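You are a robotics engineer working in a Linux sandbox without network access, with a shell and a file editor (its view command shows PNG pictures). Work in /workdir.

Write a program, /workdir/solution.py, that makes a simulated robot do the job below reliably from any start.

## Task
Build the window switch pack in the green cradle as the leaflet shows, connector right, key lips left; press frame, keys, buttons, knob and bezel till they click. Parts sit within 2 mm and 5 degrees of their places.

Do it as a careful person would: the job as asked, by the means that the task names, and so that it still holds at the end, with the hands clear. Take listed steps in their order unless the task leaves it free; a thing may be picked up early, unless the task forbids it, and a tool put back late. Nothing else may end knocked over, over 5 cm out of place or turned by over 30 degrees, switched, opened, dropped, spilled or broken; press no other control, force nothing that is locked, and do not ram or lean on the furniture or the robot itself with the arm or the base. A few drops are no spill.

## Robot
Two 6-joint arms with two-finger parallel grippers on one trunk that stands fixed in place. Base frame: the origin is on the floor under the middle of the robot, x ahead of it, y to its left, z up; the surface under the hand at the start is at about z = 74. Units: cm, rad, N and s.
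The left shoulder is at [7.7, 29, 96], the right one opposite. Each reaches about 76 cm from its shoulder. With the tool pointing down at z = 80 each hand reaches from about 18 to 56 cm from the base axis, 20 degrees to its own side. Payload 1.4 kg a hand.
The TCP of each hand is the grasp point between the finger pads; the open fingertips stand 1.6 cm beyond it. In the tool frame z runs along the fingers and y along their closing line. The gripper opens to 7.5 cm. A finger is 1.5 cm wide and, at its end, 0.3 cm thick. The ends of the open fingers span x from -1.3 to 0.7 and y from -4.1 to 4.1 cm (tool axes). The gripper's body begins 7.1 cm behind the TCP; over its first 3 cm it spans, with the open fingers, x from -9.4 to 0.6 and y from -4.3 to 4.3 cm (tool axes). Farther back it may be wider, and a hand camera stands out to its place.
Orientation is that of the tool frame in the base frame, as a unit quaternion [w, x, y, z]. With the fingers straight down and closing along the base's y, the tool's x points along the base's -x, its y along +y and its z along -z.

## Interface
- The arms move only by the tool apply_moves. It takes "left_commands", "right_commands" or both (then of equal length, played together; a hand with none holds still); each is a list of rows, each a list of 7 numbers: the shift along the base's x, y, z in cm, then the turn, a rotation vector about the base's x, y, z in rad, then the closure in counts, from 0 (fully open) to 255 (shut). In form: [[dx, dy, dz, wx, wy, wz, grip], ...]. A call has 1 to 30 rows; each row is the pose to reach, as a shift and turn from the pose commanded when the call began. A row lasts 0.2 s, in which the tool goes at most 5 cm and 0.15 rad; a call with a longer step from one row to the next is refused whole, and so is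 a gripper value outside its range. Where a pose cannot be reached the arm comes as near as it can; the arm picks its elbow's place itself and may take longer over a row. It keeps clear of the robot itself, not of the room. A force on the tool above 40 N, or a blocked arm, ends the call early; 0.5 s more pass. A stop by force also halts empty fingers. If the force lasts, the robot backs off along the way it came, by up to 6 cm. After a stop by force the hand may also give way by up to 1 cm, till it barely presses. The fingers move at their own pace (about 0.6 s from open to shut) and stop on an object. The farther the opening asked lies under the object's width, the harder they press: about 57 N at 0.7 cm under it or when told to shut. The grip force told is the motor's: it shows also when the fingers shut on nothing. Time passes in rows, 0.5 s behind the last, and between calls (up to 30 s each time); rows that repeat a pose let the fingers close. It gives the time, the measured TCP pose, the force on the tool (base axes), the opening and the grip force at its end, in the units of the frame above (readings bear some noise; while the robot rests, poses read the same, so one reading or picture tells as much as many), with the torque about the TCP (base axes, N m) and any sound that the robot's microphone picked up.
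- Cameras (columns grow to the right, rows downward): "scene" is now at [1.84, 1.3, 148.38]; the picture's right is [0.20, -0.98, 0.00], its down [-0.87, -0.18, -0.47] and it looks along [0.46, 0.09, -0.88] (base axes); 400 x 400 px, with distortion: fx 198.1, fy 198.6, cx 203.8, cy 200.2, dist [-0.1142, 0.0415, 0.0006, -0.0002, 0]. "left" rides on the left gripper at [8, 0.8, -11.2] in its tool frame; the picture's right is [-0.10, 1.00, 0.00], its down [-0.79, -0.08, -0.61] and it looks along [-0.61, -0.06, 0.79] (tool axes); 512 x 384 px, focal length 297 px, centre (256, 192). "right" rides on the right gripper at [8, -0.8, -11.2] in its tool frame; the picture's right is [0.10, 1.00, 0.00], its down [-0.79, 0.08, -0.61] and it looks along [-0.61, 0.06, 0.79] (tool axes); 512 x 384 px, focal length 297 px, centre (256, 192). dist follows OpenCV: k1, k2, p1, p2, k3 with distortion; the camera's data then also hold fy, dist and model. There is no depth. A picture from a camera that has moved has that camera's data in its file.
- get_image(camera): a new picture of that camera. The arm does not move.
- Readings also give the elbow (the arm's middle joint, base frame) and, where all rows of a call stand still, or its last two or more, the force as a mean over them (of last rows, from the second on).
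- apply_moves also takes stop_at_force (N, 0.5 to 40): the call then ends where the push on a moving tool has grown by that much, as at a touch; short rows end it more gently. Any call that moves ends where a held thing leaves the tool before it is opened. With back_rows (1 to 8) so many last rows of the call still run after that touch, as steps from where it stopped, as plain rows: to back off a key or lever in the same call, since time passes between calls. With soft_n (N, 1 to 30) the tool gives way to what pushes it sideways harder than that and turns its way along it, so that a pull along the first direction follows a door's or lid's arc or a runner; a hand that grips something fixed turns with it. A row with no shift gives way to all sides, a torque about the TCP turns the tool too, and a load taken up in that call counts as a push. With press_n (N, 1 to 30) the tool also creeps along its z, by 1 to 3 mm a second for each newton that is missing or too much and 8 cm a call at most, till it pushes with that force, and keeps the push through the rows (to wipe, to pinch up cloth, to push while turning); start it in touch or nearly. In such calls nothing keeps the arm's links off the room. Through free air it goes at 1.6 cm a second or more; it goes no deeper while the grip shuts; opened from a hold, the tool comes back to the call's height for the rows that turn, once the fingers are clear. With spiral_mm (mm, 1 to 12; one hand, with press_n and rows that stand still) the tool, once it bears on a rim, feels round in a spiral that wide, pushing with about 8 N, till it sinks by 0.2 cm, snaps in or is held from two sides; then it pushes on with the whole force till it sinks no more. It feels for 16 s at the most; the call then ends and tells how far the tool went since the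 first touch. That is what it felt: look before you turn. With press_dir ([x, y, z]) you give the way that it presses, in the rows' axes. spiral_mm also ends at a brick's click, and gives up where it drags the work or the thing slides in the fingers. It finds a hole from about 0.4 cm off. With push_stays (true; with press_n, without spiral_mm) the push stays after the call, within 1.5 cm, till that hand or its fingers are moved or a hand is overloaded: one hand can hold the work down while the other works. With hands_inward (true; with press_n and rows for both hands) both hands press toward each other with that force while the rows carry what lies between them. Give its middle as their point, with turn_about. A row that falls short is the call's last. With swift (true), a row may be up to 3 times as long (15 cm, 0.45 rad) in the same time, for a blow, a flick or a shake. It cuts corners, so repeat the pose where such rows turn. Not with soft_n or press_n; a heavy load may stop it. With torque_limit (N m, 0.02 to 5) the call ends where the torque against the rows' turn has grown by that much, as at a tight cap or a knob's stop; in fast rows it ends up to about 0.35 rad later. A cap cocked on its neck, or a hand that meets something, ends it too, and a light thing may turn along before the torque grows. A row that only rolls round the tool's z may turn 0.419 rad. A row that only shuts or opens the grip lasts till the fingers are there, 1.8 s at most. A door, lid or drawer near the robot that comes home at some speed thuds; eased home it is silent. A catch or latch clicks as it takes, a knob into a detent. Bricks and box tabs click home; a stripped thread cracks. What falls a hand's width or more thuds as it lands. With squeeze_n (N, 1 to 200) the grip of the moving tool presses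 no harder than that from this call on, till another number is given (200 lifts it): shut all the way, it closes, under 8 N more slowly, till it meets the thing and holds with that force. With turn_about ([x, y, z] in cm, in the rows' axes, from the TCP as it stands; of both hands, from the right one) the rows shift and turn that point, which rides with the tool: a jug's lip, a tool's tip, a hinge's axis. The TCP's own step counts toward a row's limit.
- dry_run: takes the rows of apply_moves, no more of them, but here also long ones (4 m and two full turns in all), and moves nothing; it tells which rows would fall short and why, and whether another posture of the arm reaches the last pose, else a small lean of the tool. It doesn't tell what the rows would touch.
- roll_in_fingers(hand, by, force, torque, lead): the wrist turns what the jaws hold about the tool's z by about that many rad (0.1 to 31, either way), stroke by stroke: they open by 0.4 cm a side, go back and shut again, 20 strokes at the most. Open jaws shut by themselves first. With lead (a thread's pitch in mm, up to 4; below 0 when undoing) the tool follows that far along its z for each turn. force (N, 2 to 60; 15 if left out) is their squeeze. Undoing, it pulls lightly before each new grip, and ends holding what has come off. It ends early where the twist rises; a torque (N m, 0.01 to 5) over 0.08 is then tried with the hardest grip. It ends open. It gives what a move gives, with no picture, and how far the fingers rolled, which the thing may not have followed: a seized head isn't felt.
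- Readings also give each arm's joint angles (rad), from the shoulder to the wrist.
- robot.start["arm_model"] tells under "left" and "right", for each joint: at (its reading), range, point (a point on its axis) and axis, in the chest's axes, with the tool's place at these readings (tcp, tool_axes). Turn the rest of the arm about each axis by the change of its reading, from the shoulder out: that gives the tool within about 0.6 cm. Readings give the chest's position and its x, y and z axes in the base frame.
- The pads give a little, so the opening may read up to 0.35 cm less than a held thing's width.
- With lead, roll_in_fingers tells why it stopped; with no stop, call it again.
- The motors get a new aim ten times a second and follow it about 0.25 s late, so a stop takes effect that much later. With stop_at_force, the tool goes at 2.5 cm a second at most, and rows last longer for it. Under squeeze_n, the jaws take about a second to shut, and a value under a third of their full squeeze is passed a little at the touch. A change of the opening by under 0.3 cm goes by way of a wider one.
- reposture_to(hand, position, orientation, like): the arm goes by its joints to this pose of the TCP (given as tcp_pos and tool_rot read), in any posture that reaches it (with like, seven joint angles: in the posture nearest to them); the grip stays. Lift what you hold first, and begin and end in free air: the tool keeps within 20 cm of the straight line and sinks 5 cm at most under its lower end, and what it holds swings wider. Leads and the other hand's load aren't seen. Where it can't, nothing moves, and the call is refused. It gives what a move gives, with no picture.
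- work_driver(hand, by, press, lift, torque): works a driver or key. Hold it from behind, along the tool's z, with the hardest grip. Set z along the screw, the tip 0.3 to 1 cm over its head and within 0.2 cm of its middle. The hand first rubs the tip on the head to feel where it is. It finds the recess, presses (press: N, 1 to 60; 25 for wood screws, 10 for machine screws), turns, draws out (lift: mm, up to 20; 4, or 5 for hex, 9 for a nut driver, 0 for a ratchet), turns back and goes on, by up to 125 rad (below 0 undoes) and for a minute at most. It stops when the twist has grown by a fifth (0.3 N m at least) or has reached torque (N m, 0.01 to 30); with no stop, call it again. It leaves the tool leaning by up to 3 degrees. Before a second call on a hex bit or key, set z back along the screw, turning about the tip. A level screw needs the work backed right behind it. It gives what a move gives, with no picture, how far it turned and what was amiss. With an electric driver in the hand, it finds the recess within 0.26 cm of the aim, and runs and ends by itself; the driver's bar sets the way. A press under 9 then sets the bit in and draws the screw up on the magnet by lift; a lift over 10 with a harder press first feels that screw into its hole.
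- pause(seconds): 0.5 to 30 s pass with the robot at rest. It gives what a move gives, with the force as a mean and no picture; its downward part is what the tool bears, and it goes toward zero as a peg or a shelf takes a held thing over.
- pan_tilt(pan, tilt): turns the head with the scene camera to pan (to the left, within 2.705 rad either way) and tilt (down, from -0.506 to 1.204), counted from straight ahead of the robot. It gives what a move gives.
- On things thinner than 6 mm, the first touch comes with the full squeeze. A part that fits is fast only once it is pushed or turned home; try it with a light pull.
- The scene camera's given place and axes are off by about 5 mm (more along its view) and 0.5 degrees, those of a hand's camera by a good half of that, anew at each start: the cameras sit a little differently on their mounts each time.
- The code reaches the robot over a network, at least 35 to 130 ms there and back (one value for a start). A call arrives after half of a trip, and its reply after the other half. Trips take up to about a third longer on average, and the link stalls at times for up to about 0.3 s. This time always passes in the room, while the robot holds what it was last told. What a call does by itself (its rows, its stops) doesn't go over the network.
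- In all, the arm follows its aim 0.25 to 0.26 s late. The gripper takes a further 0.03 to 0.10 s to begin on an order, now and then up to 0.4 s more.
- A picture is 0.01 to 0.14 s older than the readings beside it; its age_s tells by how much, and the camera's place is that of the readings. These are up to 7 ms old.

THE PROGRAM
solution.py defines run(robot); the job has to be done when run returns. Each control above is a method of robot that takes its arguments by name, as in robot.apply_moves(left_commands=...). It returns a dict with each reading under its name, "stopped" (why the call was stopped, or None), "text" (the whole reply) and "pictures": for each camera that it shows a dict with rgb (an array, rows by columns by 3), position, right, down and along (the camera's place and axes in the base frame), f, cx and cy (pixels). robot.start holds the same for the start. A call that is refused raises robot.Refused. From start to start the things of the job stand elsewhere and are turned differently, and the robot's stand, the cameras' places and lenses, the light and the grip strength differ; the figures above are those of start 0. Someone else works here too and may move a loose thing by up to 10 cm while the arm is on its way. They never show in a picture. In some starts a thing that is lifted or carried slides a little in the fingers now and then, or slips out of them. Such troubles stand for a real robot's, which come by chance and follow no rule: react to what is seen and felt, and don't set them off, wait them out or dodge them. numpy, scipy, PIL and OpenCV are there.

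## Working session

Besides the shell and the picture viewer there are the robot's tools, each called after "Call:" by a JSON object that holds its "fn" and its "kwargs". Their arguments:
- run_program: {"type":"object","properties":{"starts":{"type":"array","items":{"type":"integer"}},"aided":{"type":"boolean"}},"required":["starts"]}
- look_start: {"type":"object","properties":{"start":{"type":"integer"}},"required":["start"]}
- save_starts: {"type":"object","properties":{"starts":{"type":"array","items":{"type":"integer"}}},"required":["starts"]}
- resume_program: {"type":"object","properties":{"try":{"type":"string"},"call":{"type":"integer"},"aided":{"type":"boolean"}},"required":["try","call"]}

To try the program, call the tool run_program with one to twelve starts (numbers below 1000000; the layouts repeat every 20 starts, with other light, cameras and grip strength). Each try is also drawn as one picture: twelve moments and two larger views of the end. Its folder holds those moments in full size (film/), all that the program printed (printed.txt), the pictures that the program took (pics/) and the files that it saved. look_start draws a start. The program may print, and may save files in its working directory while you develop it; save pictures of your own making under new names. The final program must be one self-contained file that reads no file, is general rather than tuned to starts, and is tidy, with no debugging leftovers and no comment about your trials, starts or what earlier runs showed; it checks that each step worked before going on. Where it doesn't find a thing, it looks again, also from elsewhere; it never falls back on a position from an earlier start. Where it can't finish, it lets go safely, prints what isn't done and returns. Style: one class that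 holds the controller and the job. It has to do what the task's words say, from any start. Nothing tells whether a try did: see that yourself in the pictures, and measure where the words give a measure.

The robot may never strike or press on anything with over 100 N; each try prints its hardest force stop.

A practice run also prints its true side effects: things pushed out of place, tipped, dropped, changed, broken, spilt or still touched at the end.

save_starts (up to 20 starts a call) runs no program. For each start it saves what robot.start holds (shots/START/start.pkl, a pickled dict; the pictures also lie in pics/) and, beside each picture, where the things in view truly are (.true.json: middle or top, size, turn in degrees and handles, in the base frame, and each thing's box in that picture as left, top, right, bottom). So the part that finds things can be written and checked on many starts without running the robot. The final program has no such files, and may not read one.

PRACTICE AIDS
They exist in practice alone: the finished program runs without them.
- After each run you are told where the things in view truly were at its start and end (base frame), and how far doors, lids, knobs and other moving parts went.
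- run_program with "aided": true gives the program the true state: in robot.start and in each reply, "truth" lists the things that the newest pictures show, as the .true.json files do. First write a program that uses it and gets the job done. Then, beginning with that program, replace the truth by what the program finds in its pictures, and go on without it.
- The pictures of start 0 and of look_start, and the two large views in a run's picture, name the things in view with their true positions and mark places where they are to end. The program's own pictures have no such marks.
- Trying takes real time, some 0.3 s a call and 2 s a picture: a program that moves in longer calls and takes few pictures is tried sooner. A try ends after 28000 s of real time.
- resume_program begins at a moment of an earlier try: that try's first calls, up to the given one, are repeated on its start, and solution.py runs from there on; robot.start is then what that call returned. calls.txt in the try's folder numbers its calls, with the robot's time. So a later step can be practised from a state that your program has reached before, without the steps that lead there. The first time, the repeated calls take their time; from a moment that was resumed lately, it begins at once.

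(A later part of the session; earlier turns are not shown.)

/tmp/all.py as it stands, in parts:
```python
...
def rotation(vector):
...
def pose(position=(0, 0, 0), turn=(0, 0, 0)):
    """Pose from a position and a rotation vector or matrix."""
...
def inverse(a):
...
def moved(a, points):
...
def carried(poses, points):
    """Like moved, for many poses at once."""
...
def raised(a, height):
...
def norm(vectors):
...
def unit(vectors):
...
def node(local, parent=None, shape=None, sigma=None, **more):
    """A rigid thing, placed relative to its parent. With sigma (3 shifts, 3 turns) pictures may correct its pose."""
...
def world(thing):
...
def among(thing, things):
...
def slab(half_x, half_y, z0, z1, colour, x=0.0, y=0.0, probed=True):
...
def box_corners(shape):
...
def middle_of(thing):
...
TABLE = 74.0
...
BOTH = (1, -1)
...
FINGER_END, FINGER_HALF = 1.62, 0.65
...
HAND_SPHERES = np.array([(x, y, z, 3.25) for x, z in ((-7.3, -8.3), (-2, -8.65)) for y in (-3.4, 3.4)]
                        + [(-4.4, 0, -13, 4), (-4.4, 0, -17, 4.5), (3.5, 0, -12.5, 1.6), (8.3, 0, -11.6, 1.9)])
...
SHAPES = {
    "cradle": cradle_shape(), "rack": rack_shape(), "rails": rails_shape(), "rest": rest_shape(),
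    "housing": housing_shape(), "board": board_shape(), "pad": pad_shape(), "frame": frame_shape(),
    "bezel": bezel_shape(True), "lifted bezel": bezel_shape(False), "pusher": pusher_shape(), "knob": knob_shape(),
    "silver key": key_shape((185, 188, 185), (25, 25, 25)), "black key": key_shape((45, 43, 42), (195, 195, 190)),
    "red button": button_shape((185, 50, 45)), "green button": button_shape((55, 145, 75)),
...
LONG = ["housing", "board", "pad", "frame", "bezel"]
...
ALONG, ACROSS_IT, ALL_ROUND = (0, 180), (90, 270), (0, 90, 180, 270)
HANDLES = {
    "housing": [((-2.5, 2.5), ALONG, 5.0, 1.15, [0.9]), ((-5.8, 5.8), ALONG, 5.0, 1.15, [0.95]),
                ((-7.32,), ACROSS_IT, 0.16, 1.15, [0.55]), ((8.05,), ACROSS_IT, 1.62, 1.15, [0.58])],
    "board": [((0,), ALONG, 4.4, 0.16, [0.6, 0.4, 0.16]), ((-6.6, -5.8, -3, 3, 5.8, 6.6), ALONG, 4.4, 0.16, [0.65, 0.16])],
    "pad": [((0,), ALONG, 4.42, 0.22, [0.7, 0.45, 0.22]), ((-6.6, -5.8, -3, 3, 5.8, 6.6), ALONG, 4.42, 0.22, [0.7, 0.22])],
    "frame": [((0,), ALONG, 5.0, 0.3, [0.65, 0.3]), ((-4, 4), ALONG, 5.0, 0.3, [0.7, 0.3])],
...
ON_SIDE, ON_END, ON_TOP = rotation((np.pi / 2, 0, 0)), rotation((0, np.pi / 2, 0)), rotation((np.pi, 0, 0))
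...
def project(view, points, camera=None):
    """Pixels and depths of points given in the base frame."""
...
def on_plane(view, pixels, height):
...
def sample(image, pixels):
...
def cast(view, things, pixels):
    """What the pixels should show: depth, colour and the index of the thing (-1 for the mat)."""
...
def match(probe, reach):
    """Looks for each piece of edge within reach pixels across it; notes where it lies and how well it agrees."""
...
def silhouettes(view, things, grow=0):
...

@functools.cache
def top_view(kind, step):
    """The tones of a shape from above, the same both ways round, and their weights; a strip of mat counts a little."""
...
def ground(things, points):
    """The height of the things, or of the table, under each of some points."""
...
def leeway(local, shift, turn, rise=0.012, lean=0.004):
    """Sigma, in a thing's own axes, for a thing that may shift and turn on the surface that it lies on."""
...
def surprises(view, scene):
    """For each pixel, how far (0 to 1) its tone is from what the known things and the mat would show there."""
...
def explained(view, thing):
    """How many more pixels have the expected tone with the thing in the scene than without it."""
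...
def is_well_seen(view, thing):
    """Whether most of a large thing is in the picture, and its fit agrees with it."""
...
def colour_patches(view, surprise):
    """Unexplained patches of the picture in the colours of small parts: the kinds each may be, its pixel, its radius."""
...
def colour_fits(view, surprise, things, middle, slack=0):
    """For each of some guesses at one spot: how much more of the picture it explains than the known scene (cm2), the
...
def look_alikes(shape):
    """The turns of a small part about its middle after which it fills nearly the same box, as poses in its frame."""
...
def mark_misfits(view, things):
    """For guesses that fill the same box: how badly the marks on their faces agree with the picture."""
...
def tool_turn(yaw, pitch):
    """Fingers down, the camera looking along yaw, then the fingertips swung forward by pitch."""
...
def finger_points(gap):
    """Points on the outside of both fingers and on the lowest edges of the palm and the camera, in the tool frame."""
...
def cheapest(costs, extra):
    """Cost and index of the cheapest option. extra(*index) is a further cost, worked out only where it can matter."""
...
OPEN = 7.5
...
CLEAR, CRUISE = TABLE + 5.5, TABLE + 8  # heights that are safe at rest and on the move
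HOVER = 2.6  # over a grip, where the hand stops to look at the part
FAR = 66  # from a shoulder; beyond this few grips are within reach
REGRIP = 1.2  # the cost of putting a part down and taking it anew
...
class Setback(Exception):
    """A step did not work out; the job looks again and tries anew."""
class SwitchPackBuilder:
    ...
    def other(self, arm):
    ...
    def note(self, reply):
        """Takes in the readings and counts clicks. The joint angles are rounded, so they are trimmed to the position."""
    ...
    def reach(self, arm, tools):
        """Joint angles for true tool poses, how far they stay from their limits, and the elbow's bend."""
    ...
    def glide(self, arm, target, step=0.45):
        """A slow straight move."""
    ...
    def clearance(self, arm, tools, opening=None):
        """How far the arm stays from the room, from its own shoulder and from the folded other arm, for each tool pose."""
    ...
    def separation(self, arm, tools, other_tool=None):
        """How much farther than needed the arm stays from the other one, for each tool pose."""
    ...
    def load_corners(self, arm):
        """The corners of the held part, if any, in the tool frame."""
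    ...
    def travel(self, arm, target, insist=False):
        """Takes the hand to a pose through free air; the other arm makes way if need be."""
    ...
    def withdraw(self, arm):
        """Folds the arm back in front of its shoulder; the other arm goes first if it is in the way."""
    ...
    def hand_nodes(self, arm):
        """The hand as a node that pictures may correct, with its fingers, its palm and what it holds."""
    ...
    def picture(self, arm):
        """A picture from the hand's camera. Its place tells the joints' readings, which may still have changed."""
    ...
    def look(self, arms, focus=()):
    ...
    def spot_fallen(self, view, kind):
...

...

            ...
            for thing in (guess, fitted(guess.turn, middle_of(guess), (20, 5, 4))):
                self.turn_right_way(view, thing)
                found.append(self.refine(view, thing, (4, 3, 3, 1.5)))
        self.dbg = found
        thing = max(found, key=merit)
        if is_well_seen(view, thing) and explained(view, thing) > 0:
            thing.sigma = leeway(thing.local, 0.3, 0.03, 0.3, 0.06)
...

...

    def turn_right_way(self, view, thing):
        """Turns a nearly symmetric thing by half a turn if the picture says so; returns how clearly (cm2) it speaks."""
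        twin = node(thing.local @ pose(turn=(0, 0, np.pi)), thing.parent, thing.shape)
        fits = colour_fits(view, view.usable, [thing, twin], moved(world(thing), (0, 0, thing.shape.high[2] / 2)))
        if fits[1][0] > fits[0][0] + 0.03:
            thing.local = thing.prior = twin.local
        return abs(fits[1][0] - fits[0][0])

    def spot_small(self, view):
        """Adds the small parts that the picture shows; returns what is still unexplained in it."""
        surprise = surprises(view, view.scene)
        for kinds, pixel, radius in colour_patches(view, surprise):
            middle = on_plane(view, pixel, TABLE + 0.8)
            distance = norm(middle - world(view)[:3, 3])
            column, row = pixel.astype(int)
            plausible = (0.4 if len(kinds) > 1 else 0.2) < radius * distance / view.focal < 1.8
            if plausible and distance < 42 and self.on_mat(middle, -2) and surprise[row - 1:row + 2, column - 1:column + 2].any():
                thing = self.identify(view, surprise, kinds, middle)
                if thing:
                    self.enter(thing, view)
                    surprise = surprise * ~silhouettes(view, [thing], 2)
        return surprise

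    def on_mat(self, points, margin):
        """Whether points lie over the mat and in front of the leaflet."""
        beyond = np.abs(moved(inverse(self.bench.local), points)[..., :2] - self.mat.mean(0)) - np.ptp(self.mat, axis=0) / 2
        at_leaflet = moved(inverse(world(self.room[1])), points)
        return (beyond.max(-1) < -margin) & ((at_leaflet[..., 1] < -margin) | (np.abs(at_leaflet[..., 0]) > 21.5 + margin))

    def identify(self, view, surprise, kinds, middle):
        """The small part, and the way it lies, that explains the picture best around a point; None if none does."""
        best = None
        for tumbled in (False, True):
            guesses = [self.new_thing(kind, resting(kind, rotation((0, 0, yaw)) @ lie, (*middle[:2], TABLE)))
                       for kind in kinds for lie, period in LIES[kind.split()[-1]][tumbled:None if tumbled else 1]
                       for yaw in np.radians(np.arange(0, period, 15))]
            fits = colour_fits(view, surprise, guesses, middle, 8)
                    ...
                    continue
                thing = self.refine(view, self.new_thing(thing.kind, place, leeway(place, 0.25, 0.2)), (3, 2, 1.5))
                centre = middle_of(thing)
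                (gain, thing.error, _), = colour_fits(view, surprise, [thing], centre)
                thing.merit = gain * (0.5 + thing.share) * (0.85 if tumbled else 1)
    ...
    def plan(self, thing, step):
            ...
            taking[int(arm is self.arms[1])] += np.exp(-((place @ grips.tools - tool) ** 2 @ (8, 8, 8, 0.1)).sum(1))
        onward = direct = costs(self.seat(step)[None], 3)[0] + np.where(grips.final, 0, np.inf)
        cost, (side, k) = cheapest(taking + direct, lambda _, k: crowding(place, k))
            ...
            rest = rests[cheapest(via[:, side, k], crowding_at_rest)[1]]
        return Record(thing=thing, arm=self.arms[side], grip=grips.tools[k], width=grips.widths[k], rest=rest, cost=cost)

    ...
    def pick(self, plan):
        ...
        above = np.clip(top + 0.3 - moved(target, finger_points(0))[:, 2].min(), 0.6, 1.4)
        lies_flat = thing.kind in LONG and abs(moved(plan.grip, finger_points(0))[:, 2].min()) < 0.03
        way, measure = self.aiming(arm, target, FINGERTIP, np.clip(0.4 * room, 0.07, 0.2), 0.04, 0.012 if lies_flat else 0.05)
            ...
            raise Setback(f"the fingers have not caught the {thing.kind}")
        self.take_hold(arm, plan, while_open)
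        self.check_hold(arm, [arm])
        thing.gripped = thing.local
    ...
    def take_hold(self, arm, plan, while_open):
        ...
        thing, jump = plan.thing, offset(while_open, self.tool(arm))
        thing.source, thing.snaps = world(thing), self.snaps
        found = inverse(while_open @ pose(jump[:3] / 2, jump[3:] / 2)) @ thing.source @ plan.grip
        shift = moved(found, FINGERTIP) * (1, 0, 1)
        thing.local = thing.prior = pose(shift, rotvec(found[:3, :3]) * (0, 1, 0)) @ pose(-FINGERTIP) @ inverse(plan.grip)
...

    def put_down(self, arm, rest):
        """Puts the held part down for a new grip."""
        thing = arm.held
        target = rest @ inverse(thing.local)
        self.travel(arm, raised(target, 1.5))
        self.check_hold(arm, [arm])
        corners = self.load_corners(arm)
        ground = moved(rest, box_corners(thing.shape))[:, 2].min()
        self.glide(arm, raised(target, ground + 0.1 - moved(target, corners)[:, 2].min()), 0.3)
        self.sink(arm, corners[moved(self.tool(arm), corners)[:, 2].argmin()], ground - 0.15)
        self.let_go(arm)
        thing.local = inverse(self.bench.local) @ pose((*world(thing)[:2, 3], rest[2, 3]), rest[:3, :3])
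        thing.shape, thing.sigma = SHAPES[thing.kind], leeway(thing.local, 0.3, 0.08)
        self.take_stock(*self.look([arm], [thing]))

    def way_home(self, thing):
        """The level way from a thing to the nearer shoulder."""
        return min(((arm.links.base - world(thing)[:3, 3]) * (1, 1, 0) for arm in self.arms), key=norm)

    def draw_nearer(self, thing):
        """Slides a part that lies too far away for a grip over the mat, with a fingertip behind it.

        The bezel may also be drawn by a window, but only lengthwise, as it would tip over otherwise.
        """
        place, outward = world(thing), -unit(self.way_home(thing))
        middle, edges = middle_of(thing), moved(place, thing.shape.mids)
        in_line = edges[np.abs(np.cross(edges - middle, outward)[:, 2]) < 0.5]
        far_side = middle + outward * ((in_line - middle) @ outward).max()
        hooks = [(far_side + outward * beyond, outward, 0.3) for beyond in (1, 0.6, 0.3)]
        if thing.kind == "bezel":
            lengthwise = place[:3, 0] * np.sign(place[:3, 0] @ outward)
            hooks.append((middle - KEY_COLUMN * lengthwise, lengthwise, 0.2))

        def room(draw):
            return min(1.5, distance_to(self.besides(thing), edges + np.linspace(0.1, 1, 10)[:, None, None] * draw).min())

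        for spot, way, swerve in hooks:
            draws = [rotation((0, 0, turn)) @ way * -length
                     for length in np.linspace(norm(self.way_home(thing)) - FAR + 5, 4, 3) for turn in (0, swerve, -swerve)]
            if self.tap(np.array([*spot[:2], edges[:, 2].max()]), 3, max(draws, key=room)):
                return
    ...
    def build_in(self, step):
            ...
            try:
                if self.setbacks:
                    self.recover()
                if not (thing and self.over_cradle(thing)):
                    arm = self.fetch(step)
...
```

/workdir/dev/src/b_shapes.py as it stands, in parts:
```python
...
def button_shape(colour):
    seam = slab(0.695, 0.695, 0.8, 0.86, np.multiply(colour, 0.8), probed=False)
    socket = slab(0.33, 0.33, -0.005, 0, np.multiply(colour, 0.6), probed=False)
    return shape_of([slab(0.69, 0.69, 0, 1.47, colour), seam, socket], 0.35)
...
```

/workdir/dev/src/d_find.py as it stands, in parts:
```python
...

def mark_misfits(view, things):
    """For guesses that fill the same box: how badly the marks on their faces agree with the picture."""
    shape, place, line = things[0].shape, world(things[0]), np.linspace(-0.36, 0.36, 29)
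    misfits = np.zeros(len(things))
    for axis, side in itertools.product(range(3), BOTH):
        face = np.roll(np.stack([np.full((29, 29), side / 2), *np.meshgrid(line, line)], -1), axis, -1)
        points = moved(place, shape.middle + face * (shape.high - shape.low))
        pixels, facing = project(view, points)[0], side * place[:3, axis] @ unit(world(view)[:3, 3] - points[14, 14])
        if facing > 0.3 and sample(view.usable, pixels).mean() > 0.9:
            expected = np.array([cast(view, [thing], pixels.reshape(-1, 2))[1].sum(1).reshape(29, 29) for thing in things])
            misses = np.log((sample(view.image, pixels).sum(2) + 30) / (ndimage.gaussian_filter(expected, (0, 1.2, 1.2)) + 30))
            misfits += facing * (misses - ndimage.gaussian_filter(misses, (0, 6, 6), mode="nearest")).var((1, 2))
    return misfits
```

View /tmp/m.png

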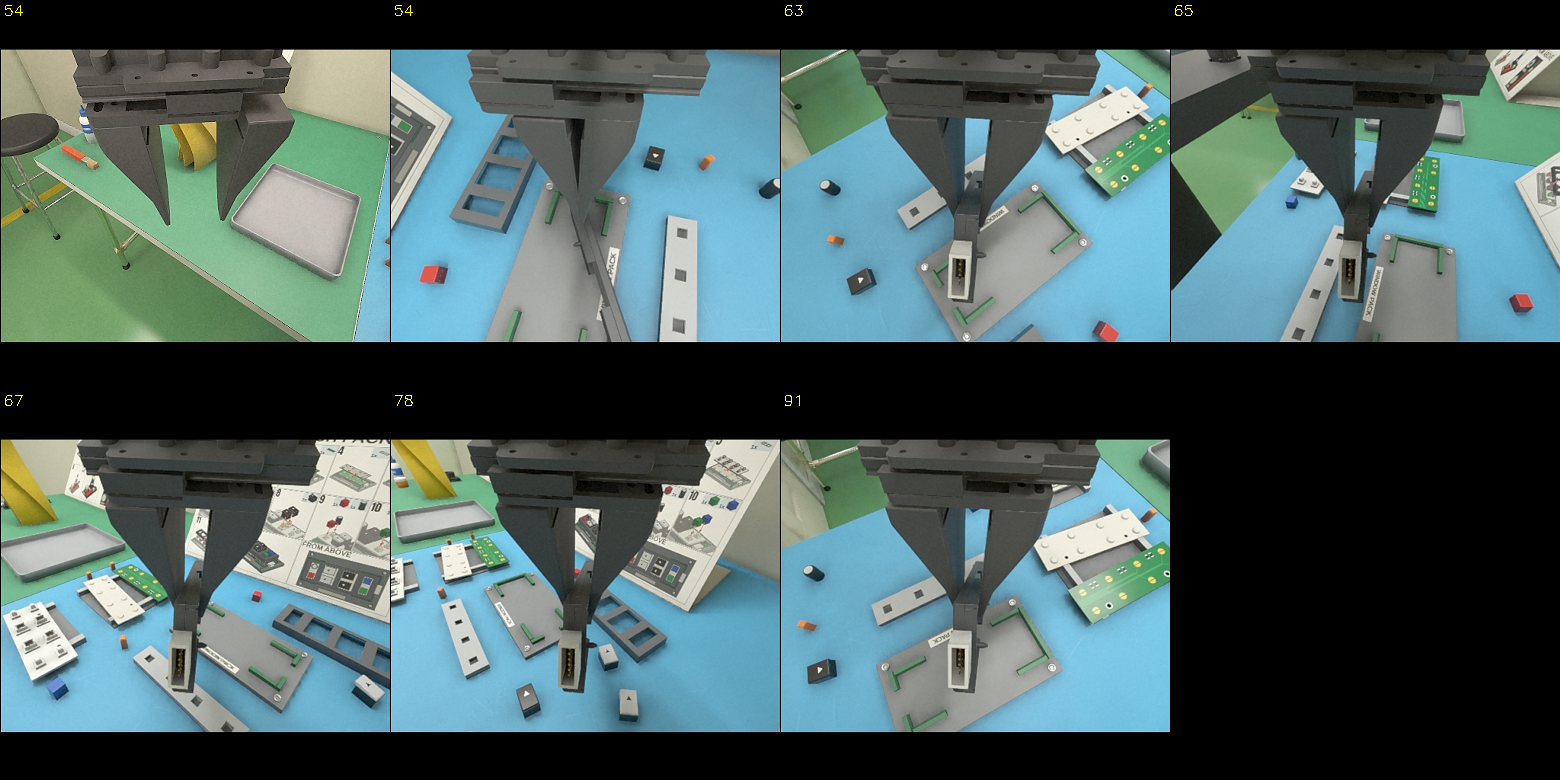

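```bash
cd /workdir/dev && cat > t.py <<'EOF'
from ed import *
s=open(path('e')).read();i=s.index('@functools.cache\ndef grips_on')
s=s[:i]+'''def grip_from_above(x, y, level, facing, pitch):
    """The tool pose with the pads around a point and the fingers' lowest corner at a level."""
    turn = tool_turn(facing, pitch)
    tip = turn @ (0.3 * np.clip(pitch / 0.45, -1, 1), 0, FINGER_END - 0.35)
    return pose((x - tip[0], y - tip[1], level + FINGER_END * np.cos(pitch) + FINGER_HALF * abs(np.sin(pitch))), turn)


@functools.cache
def grips_on(kind):
    """The ways to hold a part: tool poses in its frame, widths, costs, and whether it can be built in so."""
    grips, low, high, pitches = [], SHAPES[kind].low, SHAPES[kind].high, np.radians(np.arange(-30, 51, 5))
    for rank, (places, facings, width, top, bites) in enumerate(HANDLES[kind.split()[-1]]):
        for place, facing, bite, pitch in itertools.product(places, np.radians(facings), bites, pitches):
            x, y = np.append(place, 0)[:2]
            cost = (bites[0] - bite) * (2 + 12 * abs(pitch)) + 0.04 * abs(x) + abs(y) + 0.8 * (rank > 1)
            grips.append((grip_from_above(x, y, top - bite, facing, pitch), width, cost, rank == 0))
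    if kind in LONG:
        width, top = HANDLES[kind][0][2:4]
        fallen = [(ON_TOP, width, top / 2 - min(0.9, high[2])), (ON_SIDE, top, width / 2 - 1.4), (ON_SIDE.T, top, width / 2 - 1.4)]
        for (lie, across, level), x, facing, pitch in itertools.product(fallen[:3 if top > 1 else 1], (-6, -4.2, -2, 2, 4.2, 6),
                                                                        np.radians(ALONG), pitches[2::2]):
            tool = pose((0, 0, top / 2), lie.T) @ grip_from_above(x, 0, level, facing, pitch)
            grips.append((tool, across, 0.2 * abs(abs(x) - 4.2) + 4 * abs(pitch) * (high[2] < 0.5), False))
    else:
        sides = [rotation((0, 0, yaw)) for yaw in np.radians(ALL_ROUND)] + [ON_SIDE, ON_SIDE.T]
        for side, pitch, rise in itertools.product(sides, np.radians(np.arange(5, 360, 15)), (0, 0.3) if kind == "pusher" else (0,)):
            turn, middle = side @ tool_turn(0, pitch), (low + high) / 2 + (0, 0, rise)
            room = ((high - low) / 2 - FINGER_HALF * np.abs(turn[:, 0])) / np.abs(turn[:, 2]).clip(0.01)
            depth = min(0.4, room[np.abs(turn[:, 2]) > 0.6].min())
            grips.append((pose(middle + turn[:, 2] * (depth - FINGER_END), turn), abs(turn[:, 1] @ (high - low)),
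                          0.2 + 0.4 * ("key" in kind and abs(turn[1, 1]) < 0.5), False))
    return Record(**dict(zip(("tools", "widths", "costs", "final"), map(np.array, zip(*grips)))))
'''
open(path('e'),'w').write(s)
EOF
python3 t.py; cat > t.py <<'EOF'
from lib import *
for b,m,V in rebuilt(24,23,lambda m:m['n']>40): break
print(b.arms[0].links.limits.T, b.arms[0].links.base,b.arms[1].links.base, b.bench.local[:3,3])
from scipy.spatial.transform import Rotation
for kind,lie in (('housing',ON_TOP),('housing',ON_SIDE),('board',ON_TOP)):
  width,top=HANDLES[kind][0][2:4]
  for x,fac,pit in((4.2,0,0.3),(4.2,np.pi,.3),(2,0,0),(2,np.pi,0),(4.2,0,.7),(4.2,np.pi,.7)):
    g,t=b.arms
    grip=pose((0,0,top/2),lie.T)@grip_from_above(x,0,top/2-.5 if lie is ON_TOP else 1.1,fac,pit)
    n=40000;P=np.tile(np.eye(4),(n,1,1));P[:,:3,:3]=Rotation.random(n).as_matrix();P[:,:3,3]=np.random.uniform((24,-18,CRUISE+6),(50,18,CRUISE+32),(n,3))
    t0=time.time()
    def free(arm,T):
        _,sl,bend=b.reach(arm,T);ok=(sl>.15)&(bend>.4)
        ok[ok]=(b.clearance(arm,T[ok])>2)&(carried(T[ok],HAND_SPHERES[:,:3])[...,2].min(-1)>CRUISE+2);return ok
    P=P[free(g,P@grip)];n1=len(P)
    G=np.array([grip_from_above(-np.sign(x)*xx,0,top/2-.7,f,p) for xx in(4.2,5.8) for f in (0,np.pi) for p in (-.2,0,.2,.4,.6)])
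    T=P[:,None]@G;ok=free(t,T)&free(t,T@pose((0,0,-7)));I=np.argwhere(ok)[:600]
    g.opening=g.gap=width if lie is ON_TOP else top;t.opening=7.5
    S=np.array([b.separation(t,T[i,j],P[i]@grip) for i,j in I])
    print(kind,x,round(fac),pit,n1,ok.sum(),np.sort(S)[::-1][[0,min(10,len(S)-1),min(100,len(S)-1)]] if len(S) else None,round(time.time()-t0,1))
EOF
python3 t.py
```

```text
[[-2.58 -1.54  0.03 -1.54  0.03 -2.06]
 [ 3.02  2.06  3.05  1.54  3.11  2.06]] [ 6. 30. 96.] [  6. -30.  96.] [47.1  11.89 74.  ]
housing 4.2 0 0.3 4390 807 [6.61 6.31 5.65] 0.9
housing 4.2 3 0.3 3863 466 [6.03 5.83 4.71] 0.7
housing 2 0 0 4125 785 [4.86 4.59 3.98] 0.9
housing 2 3 0 4242 613 [3.17 3.03 2.73] 0.9
housing 4.2 0 0.7 4574 2067 [4.   3.86 3.38] 0.9
housing 4.2 3 0.7 3562 1287 [7.18 7.01 5.52] 0.9
housing 4.2 0 0.3 4088 10003 [3.22 3.15 2.68] 1.3
housing 4.2 3 0.3 3651 945 [3.36 3.24 2.74] 0.8
housing 2 0 0 3877 8458 [4.44 4.08 2.79] 1.2
housing 2 3 0 4022 1401 [-0.45 -0.45 -0.79] 0.9
housing 4.2 0 0.7 4425 11867 [ 0.4   0.31 -0.1 ] 1.4
housing 4.2 3 0.7 3718 951 [5.9  5.77 5.06] 0.9
board 4.2 0 0.3 4339 762 [6.39 6.16 5.58] 0.9
board 4.2 3 0.3 3868 692 [5.93 5.7  5.11] 0.9
board 2 0 0 4277 742 [4.67 4.47 3.74] 0.9
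board 2 3 0 4172 749 [2.83 2.71 2.42] 0.9
board 4.2 0 0.7 4639 2030 [3.76 3.66 3.14] 1.0
board 4.2 3 0.7 3722 1241 [7.01 6.72 5.18] 0.9
```

```bash
cd /workdir/dev && cat > t.py <<'EOF'
from ed import *
sub('e',"(-6, -4.2, -2, 2, 4.2, 6)","(-5.8, -4.2, -2.5, 2.5, 4.2, 5.8)")
sub('h','''        onward = direct = costs(''','''        if thing.kind in LONG and place[2, 2] < 0.6:
            cost, (side, k) = cheapest(taking, lambda _, k: crowding(place, k))
            return Record(thing=thing, arm=self.arms[side], grip=grips.tools[k], width=grips.widths[k], overturned=True, cost=cost)
        onward = direct = costs(''')
sub('h',"width=grips.widths[k], rest=rest, cost=cost)","width=grips.widths[k], overturned=False,\n                      rest=rest, cost=cost)")
put('h','''
    def plan_meeting(self, giver):
        """A pose in the air for a flat part that is held from the wrong side, and the other hand's grip on it there."""
        def is_free(arm, tools):
            _, slack, bend = self.reach(arm, tools)
            free = (slack > 0.2) & (bend > 0.5) & (carried(tools, HAND_SPHERES[:, :3])[..., 2].min(-1) > CRUISE + 2)
            free[free] = self.clearance(arm, tools[free], OPEN) > 3
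            return free

        def crowding(n, k):
            return max(5 - self.separation(taker, np.array([tools[n, k], tools[n, k] @ STAND_OFF]), places[n] @ own).min(), 0)

        taker, thing, own, grips = self.other(giver), giver.held, inverse(giver.held.local), grips_on(giver.held.kind)
        from_above = np.flatnonzero((grips.tools[:, 2, 2] < -0.7) & (grips.tools[:, 2, 0] < 0.01) & (grips.widths > 4))
        places = np.array([pose(self.random.uniform((26, -18, CRUISE + 6), (50, 18, CRUISE + 28)), turn)
                           for turn in self.random.normal(0, 1.5, (20000, 3))])
        places = places[is_free(giver, places @ own)]
        tools = places[:, None] @ grips.tools[from_above]
        costs = np.where(is_free(taker, tools) & is_free(taker, tools @ STAND_OFF), grips.costs[from_above], np.inf)
        costs += (tools @ taker.mount.local)[..., 2, 2] + np.where(is_free(giver, places @ own @ STAND_OFF), 0, 2)[:, None]
        cost, (n, k) = cheapest(costs + 3 * self.random.random(costs.shape), crowding)
        if np.isinf(cost):
            raise Setback(f"the {thing.kind} cannot be turned over")
        return Record(thing=thing, arm=taker, place=places[n], grip=grips.tools[from_above[k]] @ pose((0, 0, 0.2)),
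                      width=grips.widths[from_above[k]])
''')
sub('f',"FAR = 66","STAND_OFF = pose((0, 0, -7))  # behind a grip in the air\nFAR = 66")
sub('i',"lies_flat = thing.kind in LONG and abs(moved(plan.grip, finger_points(0))[:, 2].min()) < 0.03",
"levels = moved(plan.grip, finger_points(0))[:, 2]\n        lies_flat = thing.kind in LONG and min(abs(levels.min()), abs(levels.max() - thing.shape.high[2])) < 0.03")
sub('i',"        self.take_hold(arm, plan, while_open)\n","        thing.source, thing.snaps = world(thing), self.snaps\n        self.take_hold(arm, plan, while_open)\n")
sub('i',"""        thing.source, thing.snaps = world(thing), self.snaps
        found = inverse(while_open @ pose(jump[:3] / 2, jump[3:] / 2)) @ thing.source @ plan.grip""",
"""        found = inverse(while_open @ pose(jump[:3] / 2, jump[3:] / 2)) @ world(thing) @ plan.grip""")
put('i','''
    def put_down(self, arm, rest):
        """Puts the held part down for a new grip."""
        thing = arm.held
        target = rest @ inverse(thing.local)
        self.travel(arm, raised(target, 2))
        thing.sigma = thing.play
        self.look([arm], [thing])
        corners = self.load_corners(arm)
        level = moved(rest, box_corners(thing.shape))[:, 2].min() + max(0, TABLE - moved(target, finger_points(0))[:, 2].min())
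        self.glide(arm, raised(target, level + 0.1 - moved(target, corners)[:, 2].min()), 0.3)
        self.sink(arm, corners[moved(self.tool(arm), corners)[:, 2].argmin()], level - 0.15)
        self.let_go(arm)
        thing.local = inverse(self.bench.local) @ pose((*world(thing)[:2, 3], rest[2, 3]), rest[:3, :3])
        thing.shape, thing.sigma = SHAPES[thing.kind], leeway(thing.local, 0.3, 0.08)
        self.take_stock(*self.look([arm], [thing]))

    def set_aside(self, arm):
        """Puts the held part down where there is room, or else back where it came from."""
        thing = arm.held
        rests = np.array([thing.source, *self.rests_for(thing)])
        tools = rests @ inverse(thing.local)
        costs = self.posture_costs(arm, tools) + 0.03 * norm((tools - self.tool(arm))[:, :3, 3])
        costs += 2 * np.maximum(TABLE - carried(tools, finger_points(0))[..., 2].min(1), 0)
        costs[0] += 3
        _, index = cheapest(costs, lambda n: self.crowding_cost(tools[n], thing.width, self.besides(thing)))
        self.put_down(arm, rests[index])

    def hand_over(self, giver):
        """Passes a flat part that has fallen over to the other hand, which takes it from its top. Returns that arm."""
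        self.withdraw(self.other(giver))
        self.other(giver).opening = OPEN
        plan = self.plan_meeting(giver)
        taker, thing = plan.arm, plan.thing
        self.travel(giver, plan.place @ inverse(thing.local))
        self.travel(taker, plan.place @ plan.grip @ STAND_OFF, insist=True)
        self.glide(taker, plan.place @ plan.grip @ pose((0, 0, -3.5)), 1)
        thing.sigma = np.repeat([0.6, 0.05], 3)
        self.look([taker], [thing])
        self.glide(taker, world(thing) @ plan.grip)
        with contextlib.suppress(Setback):
            self.set_fingers(taker, 0)
        if self.grips(taker, plan.width):
            giver.held = None
            self.take_hold(taker, plan, self.tool(taker))
            thing.play = 2 * thing.play
        empty = giver if taker.held else taker
        self.set_fingers(empty, OPEN)
        self.glide(empty, self.tool(empty) @ STAND_OFF, 1)
        self.withdraw(empty)
        if not taker.held:
            raise Setback(f"the other hand has not caught the {thing.kind}")
        return taker

    def fetch(self, step):
        """Gets a part for the step into a hand, held so that it can be built in. Returns that arm."""
        def candidates():
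            loose = [thing for thing in self.things if self.is_loose(thing) and thing.kind == step.kind]
            return [thing for thing in loose if self.over_cradle(thing)] or loose

        if self.setbacks and candidates():
            self.search(lambda: step.kind not in self.missing(), 4)
        for _ in range(8):
            if not self.search(candidates):
                raise Setback(f"no {step.kind} is to be seen")
            plan = min((self.plan(thing, step) for thing in candidates()), key=lambda plan: plan.cost)
            if plan.cost > 9 and norm(self.way_home(plan.thing)) > FAR:
                self.forget(plan.thing)
                self.draw_nearer(plan.thing)
            elif np.isinf(plan.cost):
                self.forget(plan.thing)
                raise Setback(f"the {step.kind} is out of reach")
            elif self.inspect(plan):
                self.pick(plan)
                if plan.overturned:
                    self.set_aside(self.hand_over(plan.arm))
                elif plan.rest is None:
                    return plan.arm
                else:
                    self.put_down(plan.arm, plan.rest)
        raise Setback(f"no good grip on the {step.kind}")

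    def seat_error(self, thing, step):
        """Looks at a part that should be in its place; returns how far from it its corners are, or None if it is not seen."""
        seat, corners, was_lost = self.seat(step), box_corners(thing.shape), not among(thing, self.things)
        self.set_free(thing, seat)
        thing.sigma = np.array([0.13, 0.13, 0.3, 0.05, 0.04, 0.03])
        views = self.look(self.arms, [thing, self.cradle])
        if thing.share > 0.5 and sum(explained(view, thing) for view in views) > 0:
            return moved(inverse(seat) @ world(thing), corners) - corners
        if was_lost:
            self.forget(thing)
        return None

    def recover(self):
        """Takes the arms apart and empties the hands after a setback."""
        self.note(self.robot.pause(seconds=0.5))
        for arm in sorted(self.arms, key=lambda arm: arm.held is not None) * 2:
            if (arm.adrift or self.other(arm).adrift) and self.separation(arm, self.tool(arm)) < 3:
                with contextlib.suppress(Setback):
                    self.withdraw(arm)
        for arm in self.arms:
            self.hand_nodes(arm)
            if arm.held and self.is_fast(arm.held):
                self.let_go(arm)
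            elif arm.held and arm.gap > min(0.3, arm.held.width - 0.3):
                self.set_aside(arm)
            elif arm.held:
                self.forget(arm.held)
                arm.held = None
''')
sub('i',"""                if self.setbacks:
                    self.recover()""","""                if self.setbacks:
                    self.stray = step.kind
                    self.recover()""")
sub('i',"""            self.turn_right_way(view, thing)
        if not present:""","""            self.turn_right_way(view, thing)
        elif thing.kind == self.stray and thing.share > 0.5:
            self.tell_faces(view, thing)
        if not present:""")
put('g','''
    def turn_right_way(self, view, thing):
        """Turns a nearly symmetric thing by half a turn if the picture says so."""
        twin = node(thing.local @ pose(turn=(0, 0, np.pi)), thing.parent, thing.shape)
        fits = colour_fits(view, view.usable, [thing, twin], moved(world(thing), (0, 0, thing.shape.high[2] / 2)))
        if fits[1][0] > fits[0][0] + 0.03:
            thing.local = thing.prior = twin.local

    def tell_faces(self, view, thing):
        """Tells by the marks on its faces which way round a small part fills its box."""
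        turns = look_alikes(thing.shape)
        misfits = mark_misfits(view, [node(thing.local @ turn, self.bench, thing.shape) for turn in turns])
        self.dbg = misfits, [world(thing) @ turn for turn in turns]
        if misfits.min() < 0.9 * misfits[0]:
            turn = turns[misfits.argmin()]
            thing.local, thing.sigma = thing.local @ turn, np.abs(thing.sigma.reshape(2, 3) @ turn[:3, :3]).ravel()

    def spot_small(self, view):
        """Adds the small parts that the picture shows; returns what is still unexplained in it."""
        surprise = surprises(view, view.scene)
        for kinds, pixel, radius in colour_patches(view, surprise):
            middle = on_plane(view, pixel, TABLE + 0.8)
            distance = norm(middle - world(view)[:3, 3])
            column, row = pixel.astype(int)
            plausible = (0.4 if len(kinds) > 1 else 0.2) < radius * distance / view.focal < 1.8
            if plausible and distance < 42 and self.on_mat(middle, -2) and surprise[row - 1:row + 2, column - 1:column + 2].any():
                thing = self.identify(view, surprise, kinds, middle)
                if not thing and self.stray in kinds and self.stray in self.missing():
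                    sight = on_plane(view, pixel, TABLE + np.linspace(5, 0.8, 22)[:, None])
                    middle = sight[(ground(self.things, sight) + 0.85 > sight[:, 2]).argmax()]
                    thing = self.identify(view, surprise, [self.stray], middle, (0.25, 0.25))
                if thing:
                    self.enter(thing, view)
                    surprise = surprise * ~silhouettes(view, [thing], 2)
        return surprise
''')
sub('g','''    def identify(self, view, surprise, kinds, middle):
        """The small part, and the way it lies, that explains the picture best around a point; None if none does."""''',
'''    def identify(self, view, surprise, kinds, middle, unevenness=()):
        """The small part, and the way it lies, that explains the picture best around a point; None if none does.

        unevenness tells by how much a part that lies on other things may be raised and may lean.
        """''')
sub('g',"@ lie, (*middle[:2], TABLE)))","@ lie, middle - (0, 0, 0.8)))")
sub('g',"thing = self.refine(view, self.new_thing(thing.kind, place, leeway(place, 0.25, 0.2)), (3, 2, 1.5))",
"thing = self.new_thing(thing.kind, place, leeway(place, 0.25, 0.2, *unevenness))\n                self.refine(view, thing, (4,) * len(unevenness) + (3, 2, 1.5))")
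sub('g',"(gain, thing.error, _), = colour_fits(view, surprise, [thing], centre)","(gain, _, _), = colour_fits(view, surprise, [thing], centre)")
sub('g',"if is_well_seen(view, thing) and explained(view, thing) > 0:","if is_well_seen(view, thing) and self.on_mat(middle_of(thing), -2) and explained(view, thing) > 0:")
EOF
python3 t.py; cat > t.py <<'EOF'
from lib import *
# tell_faces on all inspect looks of small parts
for run,s in [(24,40),(24,28),(24,23),(24,30),(24,35),(24,39),(24,41),(24,24),(24,29)]:
  C=calls(rundir(run,s),False)
  log=open(rundir(run,s)+'/log.txt').read().split('\n');ns={}
  import re
  for i,l in enumerate(log):
    m=re.match(r' look#(\d+) .*\*(red|gre|blu|kno|sil|bla)\d',l)
    if m and 'held' not in l and l.count('[')==1: ns[int(m.group(1))]=m.group(2)
  out=[]
  for b,m,V in rebuilt(run,s,lambda m:m['n'] in ns):
    v=V[0];c=[t for t in b.things if t.kind[:3]==ns[m['n']] and not t.step and t.count]
    if not c: continue
    t=min(c,key=lambda t:min(norm(world(t)[:3,3]-a['hand'][:3,3]) for a in m['arms']))
    if t.share<.5: out.append(f"{m['n']}{t.kind[:3]}:s{t.share:.2f}");continue
    b.tell_faces(v,t);mis,P=b.dbg;z=np.array([p[2,2] for p in P])
    out.append(f"{m['n']}{t.kind[:3]}:{mis[z>.8].min()/mis[0]:.2f}/{mis[z<.8].min()/mis[0]:.2f}")
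  print(s,*out)
EOF
python3 t.py
```

```text
40 312sil:1.00/1.65 334sil:1.00/2.98 346sil:1.00/3.18 349sil:1.00/2.61 374bla:1.00/1.29 404bla:1.00/4.26 418bla:1.00/3.00 421bla:1.00/6.42 446red:1.00/1.59 463red:1.00/0.67 647red:1.00/0.96 650red:1.00/0.76 760red:1.00/1.08 762red:1.00/0.81 846red:1.00/0.91 848red:1.00/0.81 937red:1.00/0.86 939red:1.00/0.90 1035red:1.00/1.06 1037red:1.00/0.85 1123red:1.00/0.83 1125red:1.00/0.83 1204red:1.00/0.73
28 364sil:1.00/5.73 376sil:1.00/5.82 379sil:1.00/2.47 408sil:1.00/11.88 421sil:1.00/12.22 424sil:1.00/1.79 449bla:1.00/7.47 477bla:1.00/1.77 500red:1.00/1.35 531kno:1.00/1.42 582gre:1.00/1.49 594gre:1.00/1.81 597gre:1.00/1.14 624blu:s0.06 634blu:s0.48
23 292sil:1.00/2.00 319sil:1.00/2.46 352bla:1.00/1.85 385bla:1.00/6.39 397bla:1.00/6.93 400bla:1.00/3.71 423red:1.00/0.97 456kno:1.00/1.24 514gre:1.00/1.35 526gre:1.00/1.29 529gre:1.00/1.45 564blu:1.00/1.64
30 528sil:1.00/2.56 565sil:1.00/3.49 585sil:1.00/1.98 588sil:1.00/5.56 640bla:1.00/8.88 691bla:1.00/9.51 738red:s0.00 740red:1.00/1.42 788kno:0.98/1.77 827gre:1.00/2.04 889blu:1.00/2.73
35 324sil:1.00/2.50 355sil:1.00/2.62 368sil:1.00/4.08 373sil:1.00/1.48 398bla:1.00/1.09 421bla:1.00/3.25 435bla:1.00/2.40 438bla:1.00/2.53 459red:1.00/1.21 483kno:1.00/2.77 509gre:1.00/0.88 529gre:1.00/1.47 531gre:1.00/1.26 556blu:1.00/1.40
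39 333sil:1.00/1.38 367sil:1.00/2.64 405bla:1.00/5.83 417bla:1.00/5.98 420bla:1.00/5.36 450bla:1.00/4.68 463bla:1.00/5.25 466bla:1.00/5.71 487red:1.00/1.40 500red:1.00/1.05 503red:1.00/1.39 544kno:0.99/4.16 577gre:1.00/1.58 591gre:1.00/1.30 596gre:1.00/1.38 628blu:1.00/1.63
41 372sil:1.00/2.59 398sil:1.00/2.57 440bla:1.00/3.74 486bla:1.00/4.50 532red:1.00/1.27 560kno:1.00/1.33 584gre:1.00/1.23 615blu:1.00/1.45
24 297sil:1.00/3.18 332sil:1.00/2.85 345sil:1.00/2.30 348sil:1.00/2.84 377bla:1.00/2.64 405bla:1.00/1.02 417bla:1.00/0.99 420bla:1.00/3.08 453red:1.00/1.20 484kno:1.00/4.80 511gre:1.00/1.33 525gre:1.00/1.46 528gre:1.00/1.30 552blu:1.00/1.28 571blu:1.00/1.30 573blu:1.00/1.43
29 351sil:1.00/1.84 373sil:1.00/2.78 386sil:1.00/2.53 389sil:1.00/1.76 421bla:1.00/8.83 433bla:1.00/4.92 436bla:1.00/5.98 462bla:1.00/1.29 490red:1.00/0.73 528kno:0.75/0.75 573gre:1.00/1.32 604blu:1.00/1.27
```

```bash
cd /workdir/dev && S=220 G=.8 python3 show.py 24 40 463:red:1.4 647:red:1.4 760:red:1.4 846:red:1.4 1035:red:1.4 939:red:1.4 446:red:1.4 && cp /tmp/m.png /tmp/a.png && S=220 G=.8 python3 show.py 24 29 490:red:1.4 528:kno:1.6 573:gre:1.4 604:blu:1.4 && cp /tmp/m.png /tmp/b.png && S=220 G=.8 python3 show.py 24 35 509:gre:1.4 459:red:1.4 483:kno:1.6 && python3 -c "
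import cv2,numpy as np
a,b,c=[cv2.imread(f'/tmp/{x}.png') for x in 'abm'];cv2.imwrite('/tmp/m.png',np.vstack([a,np.hstack([b,c])]))"; python3 - <<'EOF'
import sys;sys.path.insert(0,'/workdir/dev')
from lib import *
for s,ns,nm in ((29,(490,),'red'),(29,(528,),'knob'),(35,(509,),'green push'),(40,(463,647,760,846,1035,939),'red')):
  for m,V,_,_ in looks(24,s,lambda m:m['n'] in ns): print(s,m['n'],[(x['yaw'],x['tilt']) for x in V[0].truth if nm in x['name']])
EOF
```

```text
29 490 [(-161.0, 0)]
29 528 [(120.0, 0)]
35 509 [(-67.0, 0)]
40 463 [(-77.0, 90)]
40 647 [(-44.0, 90)]
40 760 [(121.0, 90)]
40 846 [(-120.0, 90)]
40 939 [(-90.0, 90)]
40 1035 [(-149.0, 90)]
```

View /tmp/m.png

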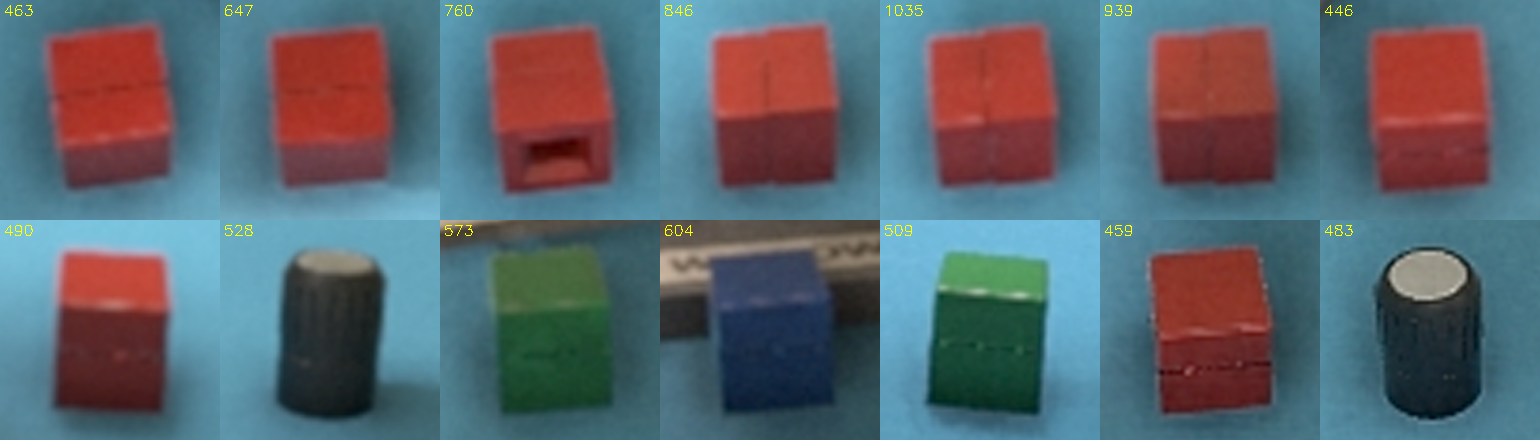

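```bash
cd /workdir/dev && cat > t2.py <<'EOF'
from ed import *
put('d','''
def mark_misfits(view, things):
    """For guesses that fill the same box: how badly the marks on their faces, dark or glinting, agree with the picture."""
    def detail(colours):
        level = np.log(colours.sum(-1) + 30)
        return level - ndimage.gaussian_filter(level, 4, mode="nearest", axes=(-2, -1))

    shape, place, line = things[0].shape, world(things[0]), np.linspace(-0.33, 0.33, 29)
    misfits = np.zeros(len(things))
    for axis, side in itertools.product(range(3), BOTH):
        face = np.roll(np.stack([np.full((29, 29), side / 2), *np.meshgrid(line, line)], -1), axis, -1)
        points = moved(place, shape.middle + face * (shape.high - shape.low))
        pixels, facing = project(view, points)[0], side * place[:3, axis] @ unit(world(view)[:3, 3] - points[14, 14])
        if facing > 0.4 and sample(view.usable, pixels).mean() > 0.9:
            colours = np.array([cast(view, [thing], pixels.reshape(-1, 2))[1].reshape(29, 29, 3) for thing in things])
            seen, expected = detail(sample(view.image, pixels)), detail(ndimage.gaussian_filter(colours, 1.2, axes=(1, 2)))
            variance = 2.2 * np.median(seen ** 2) + 1e-5 + ndimage.gaussian_filter(expected ** 2, 1.2, axes=(1, 2))
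            misfits += facing * (5 * np.log1p((seen - 0.4 * expected) ** 2 / variance / 4) + np.log(variance)).mean((1, 2))
    return misfits
''')
sub('g',"if misfits.min() < 0.9 * misfits[0]:","if misfits.min() < misfits[0] - 0.03:")
EOF
python3 t2.py; sed -i 's|out.append(f"{m\[.n.\]}{t.kind\[:3\]}:{mis\[z>.8\].*|out.append(f"{m['"'n'"']}{t.kind[:3]}:{mis[z>.8].min()-mis[0]:.2f}/{mis[z<.8].min()-mis[0]:.2f}".replace("0.00/","")+(str((P[mis.argmin()][:3,2]@v.local[:3,:3]).round(0).astype(int)) if s==40 and m["n"]>450 else ""))|' t.py; python3 t.py
```

```text
40 312sil:0.25 334sil:1.50 346sil:1.82 349sil:0.78 374bla:-0.00 404bla:0.38 418bla:0.39 421bla:1.33 446red:0.38 463red:-0.34[ 0 -1 -1] 647red:-0.26[ 0 -1 -1] 650red:0.06[ 0  1 -1] 760red:0.11[ 0  1 -1] 762red:-0.22[1 0 0] 846red:-0.26[1 0 0] 848red:-0.34[1 0 0] 937red:-0.24[1 0 0] 939red:-0.18[1 0 0] 1035red:-0.28[1 0 0] 1037red:-0.05[1 0 0] 1123red:-0.03[1 0 0] 1125red:-0.35[1 0 0] 1204red:-0.07[1 0 0]
28 364sil:1.31 376sil:1.30 379sil:0.67 408sil:0.95 421sil:1.40 424sil:0.58 449bla:0.43 477bla:-0.03 500red:0.21 531kno:-0.51 582gre:0.36 594gre:0.21 597gre:0.40 624blu:s0.06 634blu:s0.48
23 292sil:0.30 319sil:0.68 352bla:0.29 385bla:1.32 397bla:1.33 400bla:1.21 423red:0.30 456kno:-0.01/0.39 514gre:0.25 526gre:0.43 529gre:0.54 564blu:0.24
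30 528sil:0.45 565sil:0.74 585sil:0.80 588sil:2.66 640bla:1.44 691bla:1.44 738red:s0.00 740red:0.16 788kno:-0.01/0.45 827gre:0.34 889blu:0.50
35 324sil:0.36 355sil:1.13 368sil:1.58 373sil:0.65 398bla:--0.00 421bla:0.92 435bla:0.93 438bla:0.42 459red:0.48 483kno:-0.01/0.65 509gre:0.11 529gre:0.21 531gre:0.21 556blu:0.41
39 333sil:0.46 367sil:0.47 405bla:0.84 417bla:0.85 420bla:1.37 450bla:0.69 463bla:0.71 466bla:1.39 487red:0.20 500red:0.02 503red:0.21 544kno:-0.04/0.53 577gre:0.64 591gre:0.66 596gre:0.26 628blu:0.31
41 372sil:1.83 398sil:1.73 440bla:2.19 486bla:2.00 532red:1.03 560kno:-0.39 584gre:0.43 615blu:0.56
24 297sil:0.62 332sil:0.91 345sil:0.50 348sil:0.86 377bla:0.27 405bla:-0.02/0.01 417bla:-0.01/-0.01 420bla:0.31 453red:0.43 484kno:0.52 511gre:0.32 525gre:0.18 528gre:0.53 552blu:0.54 571blu:0.48 573blu:0.34
29 351sil:0.19 373sil:1.88 386sil:2.08 389sil:0.39 421bla:0.05 433bla:0.07 436bla:0.31 462bla:-0.00 490red:0.22 528kno:0.00 573gre:0.34 604blu:0.23
```

```bash
cd /workdir/dev && cat > t2.py <<'EOF'
from ed import *
sub('d',"variance = 2.2 * np.median(seen ** 2) + 1e-5 + ndimage","variance = np.clip(2.2 * np.median(seen ** 2), 3e-5, 4e-4) + ndimage")
sub('b',"socket = slab(0.33, 0.33,","socket = slab(0.38, 0.38,")
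sub('g','''        misfits = mark_misfits(view, [node(thing.local @ turn, self.bench, thing.shape) for turn in turns])
''','''        twins = [node(thing.local @ turn, self.bench, thing.shape) for turn in turns]
        misfits = mark_misfits(view, twins) - [2 * gain for gain, _, _ in colour_fits(view, view.usable, twins, middle_of(thing))]
''')
EOF
python3 t2.py; python3 t.py;S=220 G=.8 python3 show.py 24 28 531:kno:1.6 624:blu:1.6 634:blu:1.6 477:bla:2 && cp /tmp/m.png /tmp/a.png && S=220 G=.8 python3 show.py 24 30 738:red:1.6 && cp /tmp/m.png /tmp/b.png && S=220 G=.8 python3 show.py 24 41 560:kno:1.6 && python3 -c "
import cv2,numpy as np
a,b,c=[cv2.imread(f'/tmp/{x}.png') for x in 'abm'];cv2.imwrite('/tmp/m.png',np.hstack([a,b,c]))"
```

```text
40 312sil:-0.25/3.21 334sil:4.02 346sil:4.15 349sil:4.62 374bla:0.14 404bla:2.97 418bla:2.84 421bla:4.57 446red:0.47 463red:-0.37[ 0 -1 -1] 647red:-0.28[ 0 -1 -1] 650red:-1.42[0 1 1] 760red:-0.94[0 1 1] 762red:-0.36[1 0 0] 846red:-0.35[1 0 0] 848red:-0.34[1 0 0] 937red:-0.45[1 0 0] 939red:-0.31[1 0 0] 1035red:-0.36[1 0 0] 1037red:-0.11[1 0 0] 1123red:-0.12[1 0 0] 1125red:-0.43[1 0 0] 1204red:-0.17[1 0 0]
28 364sil:4.76 376sil:4.63 379sil:4.13 408sil:4.31 421sil:5.69 424sil:3.76 449bla:2.65 477bla:2.13 500red:0.35 531kno:-0.02/4.15 582gre:0.71 594gre:0.73 597gre:0.66 624blu:s0.06 634blu:s0.48
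23 292sil:1.46 319sil:2.66 352bla:2.64 385bla:3.83 397bla:4.38 400bla:3.27 423red:-0.99 456kno:1.76 514gre:0.51 526gre:0.70 529gre:0.87 564blu:0.29
30 528sil:6.39 565sil:5.93 585sil:3.74 588sil:9.76 640bla:4.78 691bla:4.33 738red:s0.00 740red:0.14 788kno:2.49 827gre:0.47 889blu:0.75
35 324sil:1.83 355sil:3.73 368sil:6.89 373sil:3.23 398bla:0.21 421bla:2.97 435bla:2.53 438bla:1.89 459red:0.85 483kno:-0.04/2.93 509gre:0.29 529gre:0.52 531gre:0.40 556blu:0.73
39 333sil:-0.43/-0.55 367sil:2.53 405bla:3.49 417bla:3.72 420bla:4.21 450bla:2.69 463bla:3.14 466bla:5.04 487red:0.43 500red:0.10 503red:0.43 544kno:-0.26/2.85 577gre:0.80 591gre:0.95 596gre:0.63 628blu:0.57
41 372sil:7.05 398sil:5.55 440bla:4.28 486bla:4.31 532red:1.42 560kno:-0.01/2.89 584gre:0.79 615blu:0.62
24 297sil:2.94 332sil:4.38 345sil:2.20 348sil:2.03 377bla:3.02 405bla:0.42 417bla:0.23 420bla:1.81 453red:0.53 484kno:2.76 511gre:0.58 525gre:0.49 528gre:0.85 552blu:0.78 571blu:0.80 573blu:0.44
29 351sil:-0.31/1.13 373sil:3.95 386sil:2.12 389sil:1.87 421bla:2.65 433bla:2.30 436bla:2.10 462bla:0.09 490red:0.27 528kno:0.30 573gre:0.58 604blu:0.36
```

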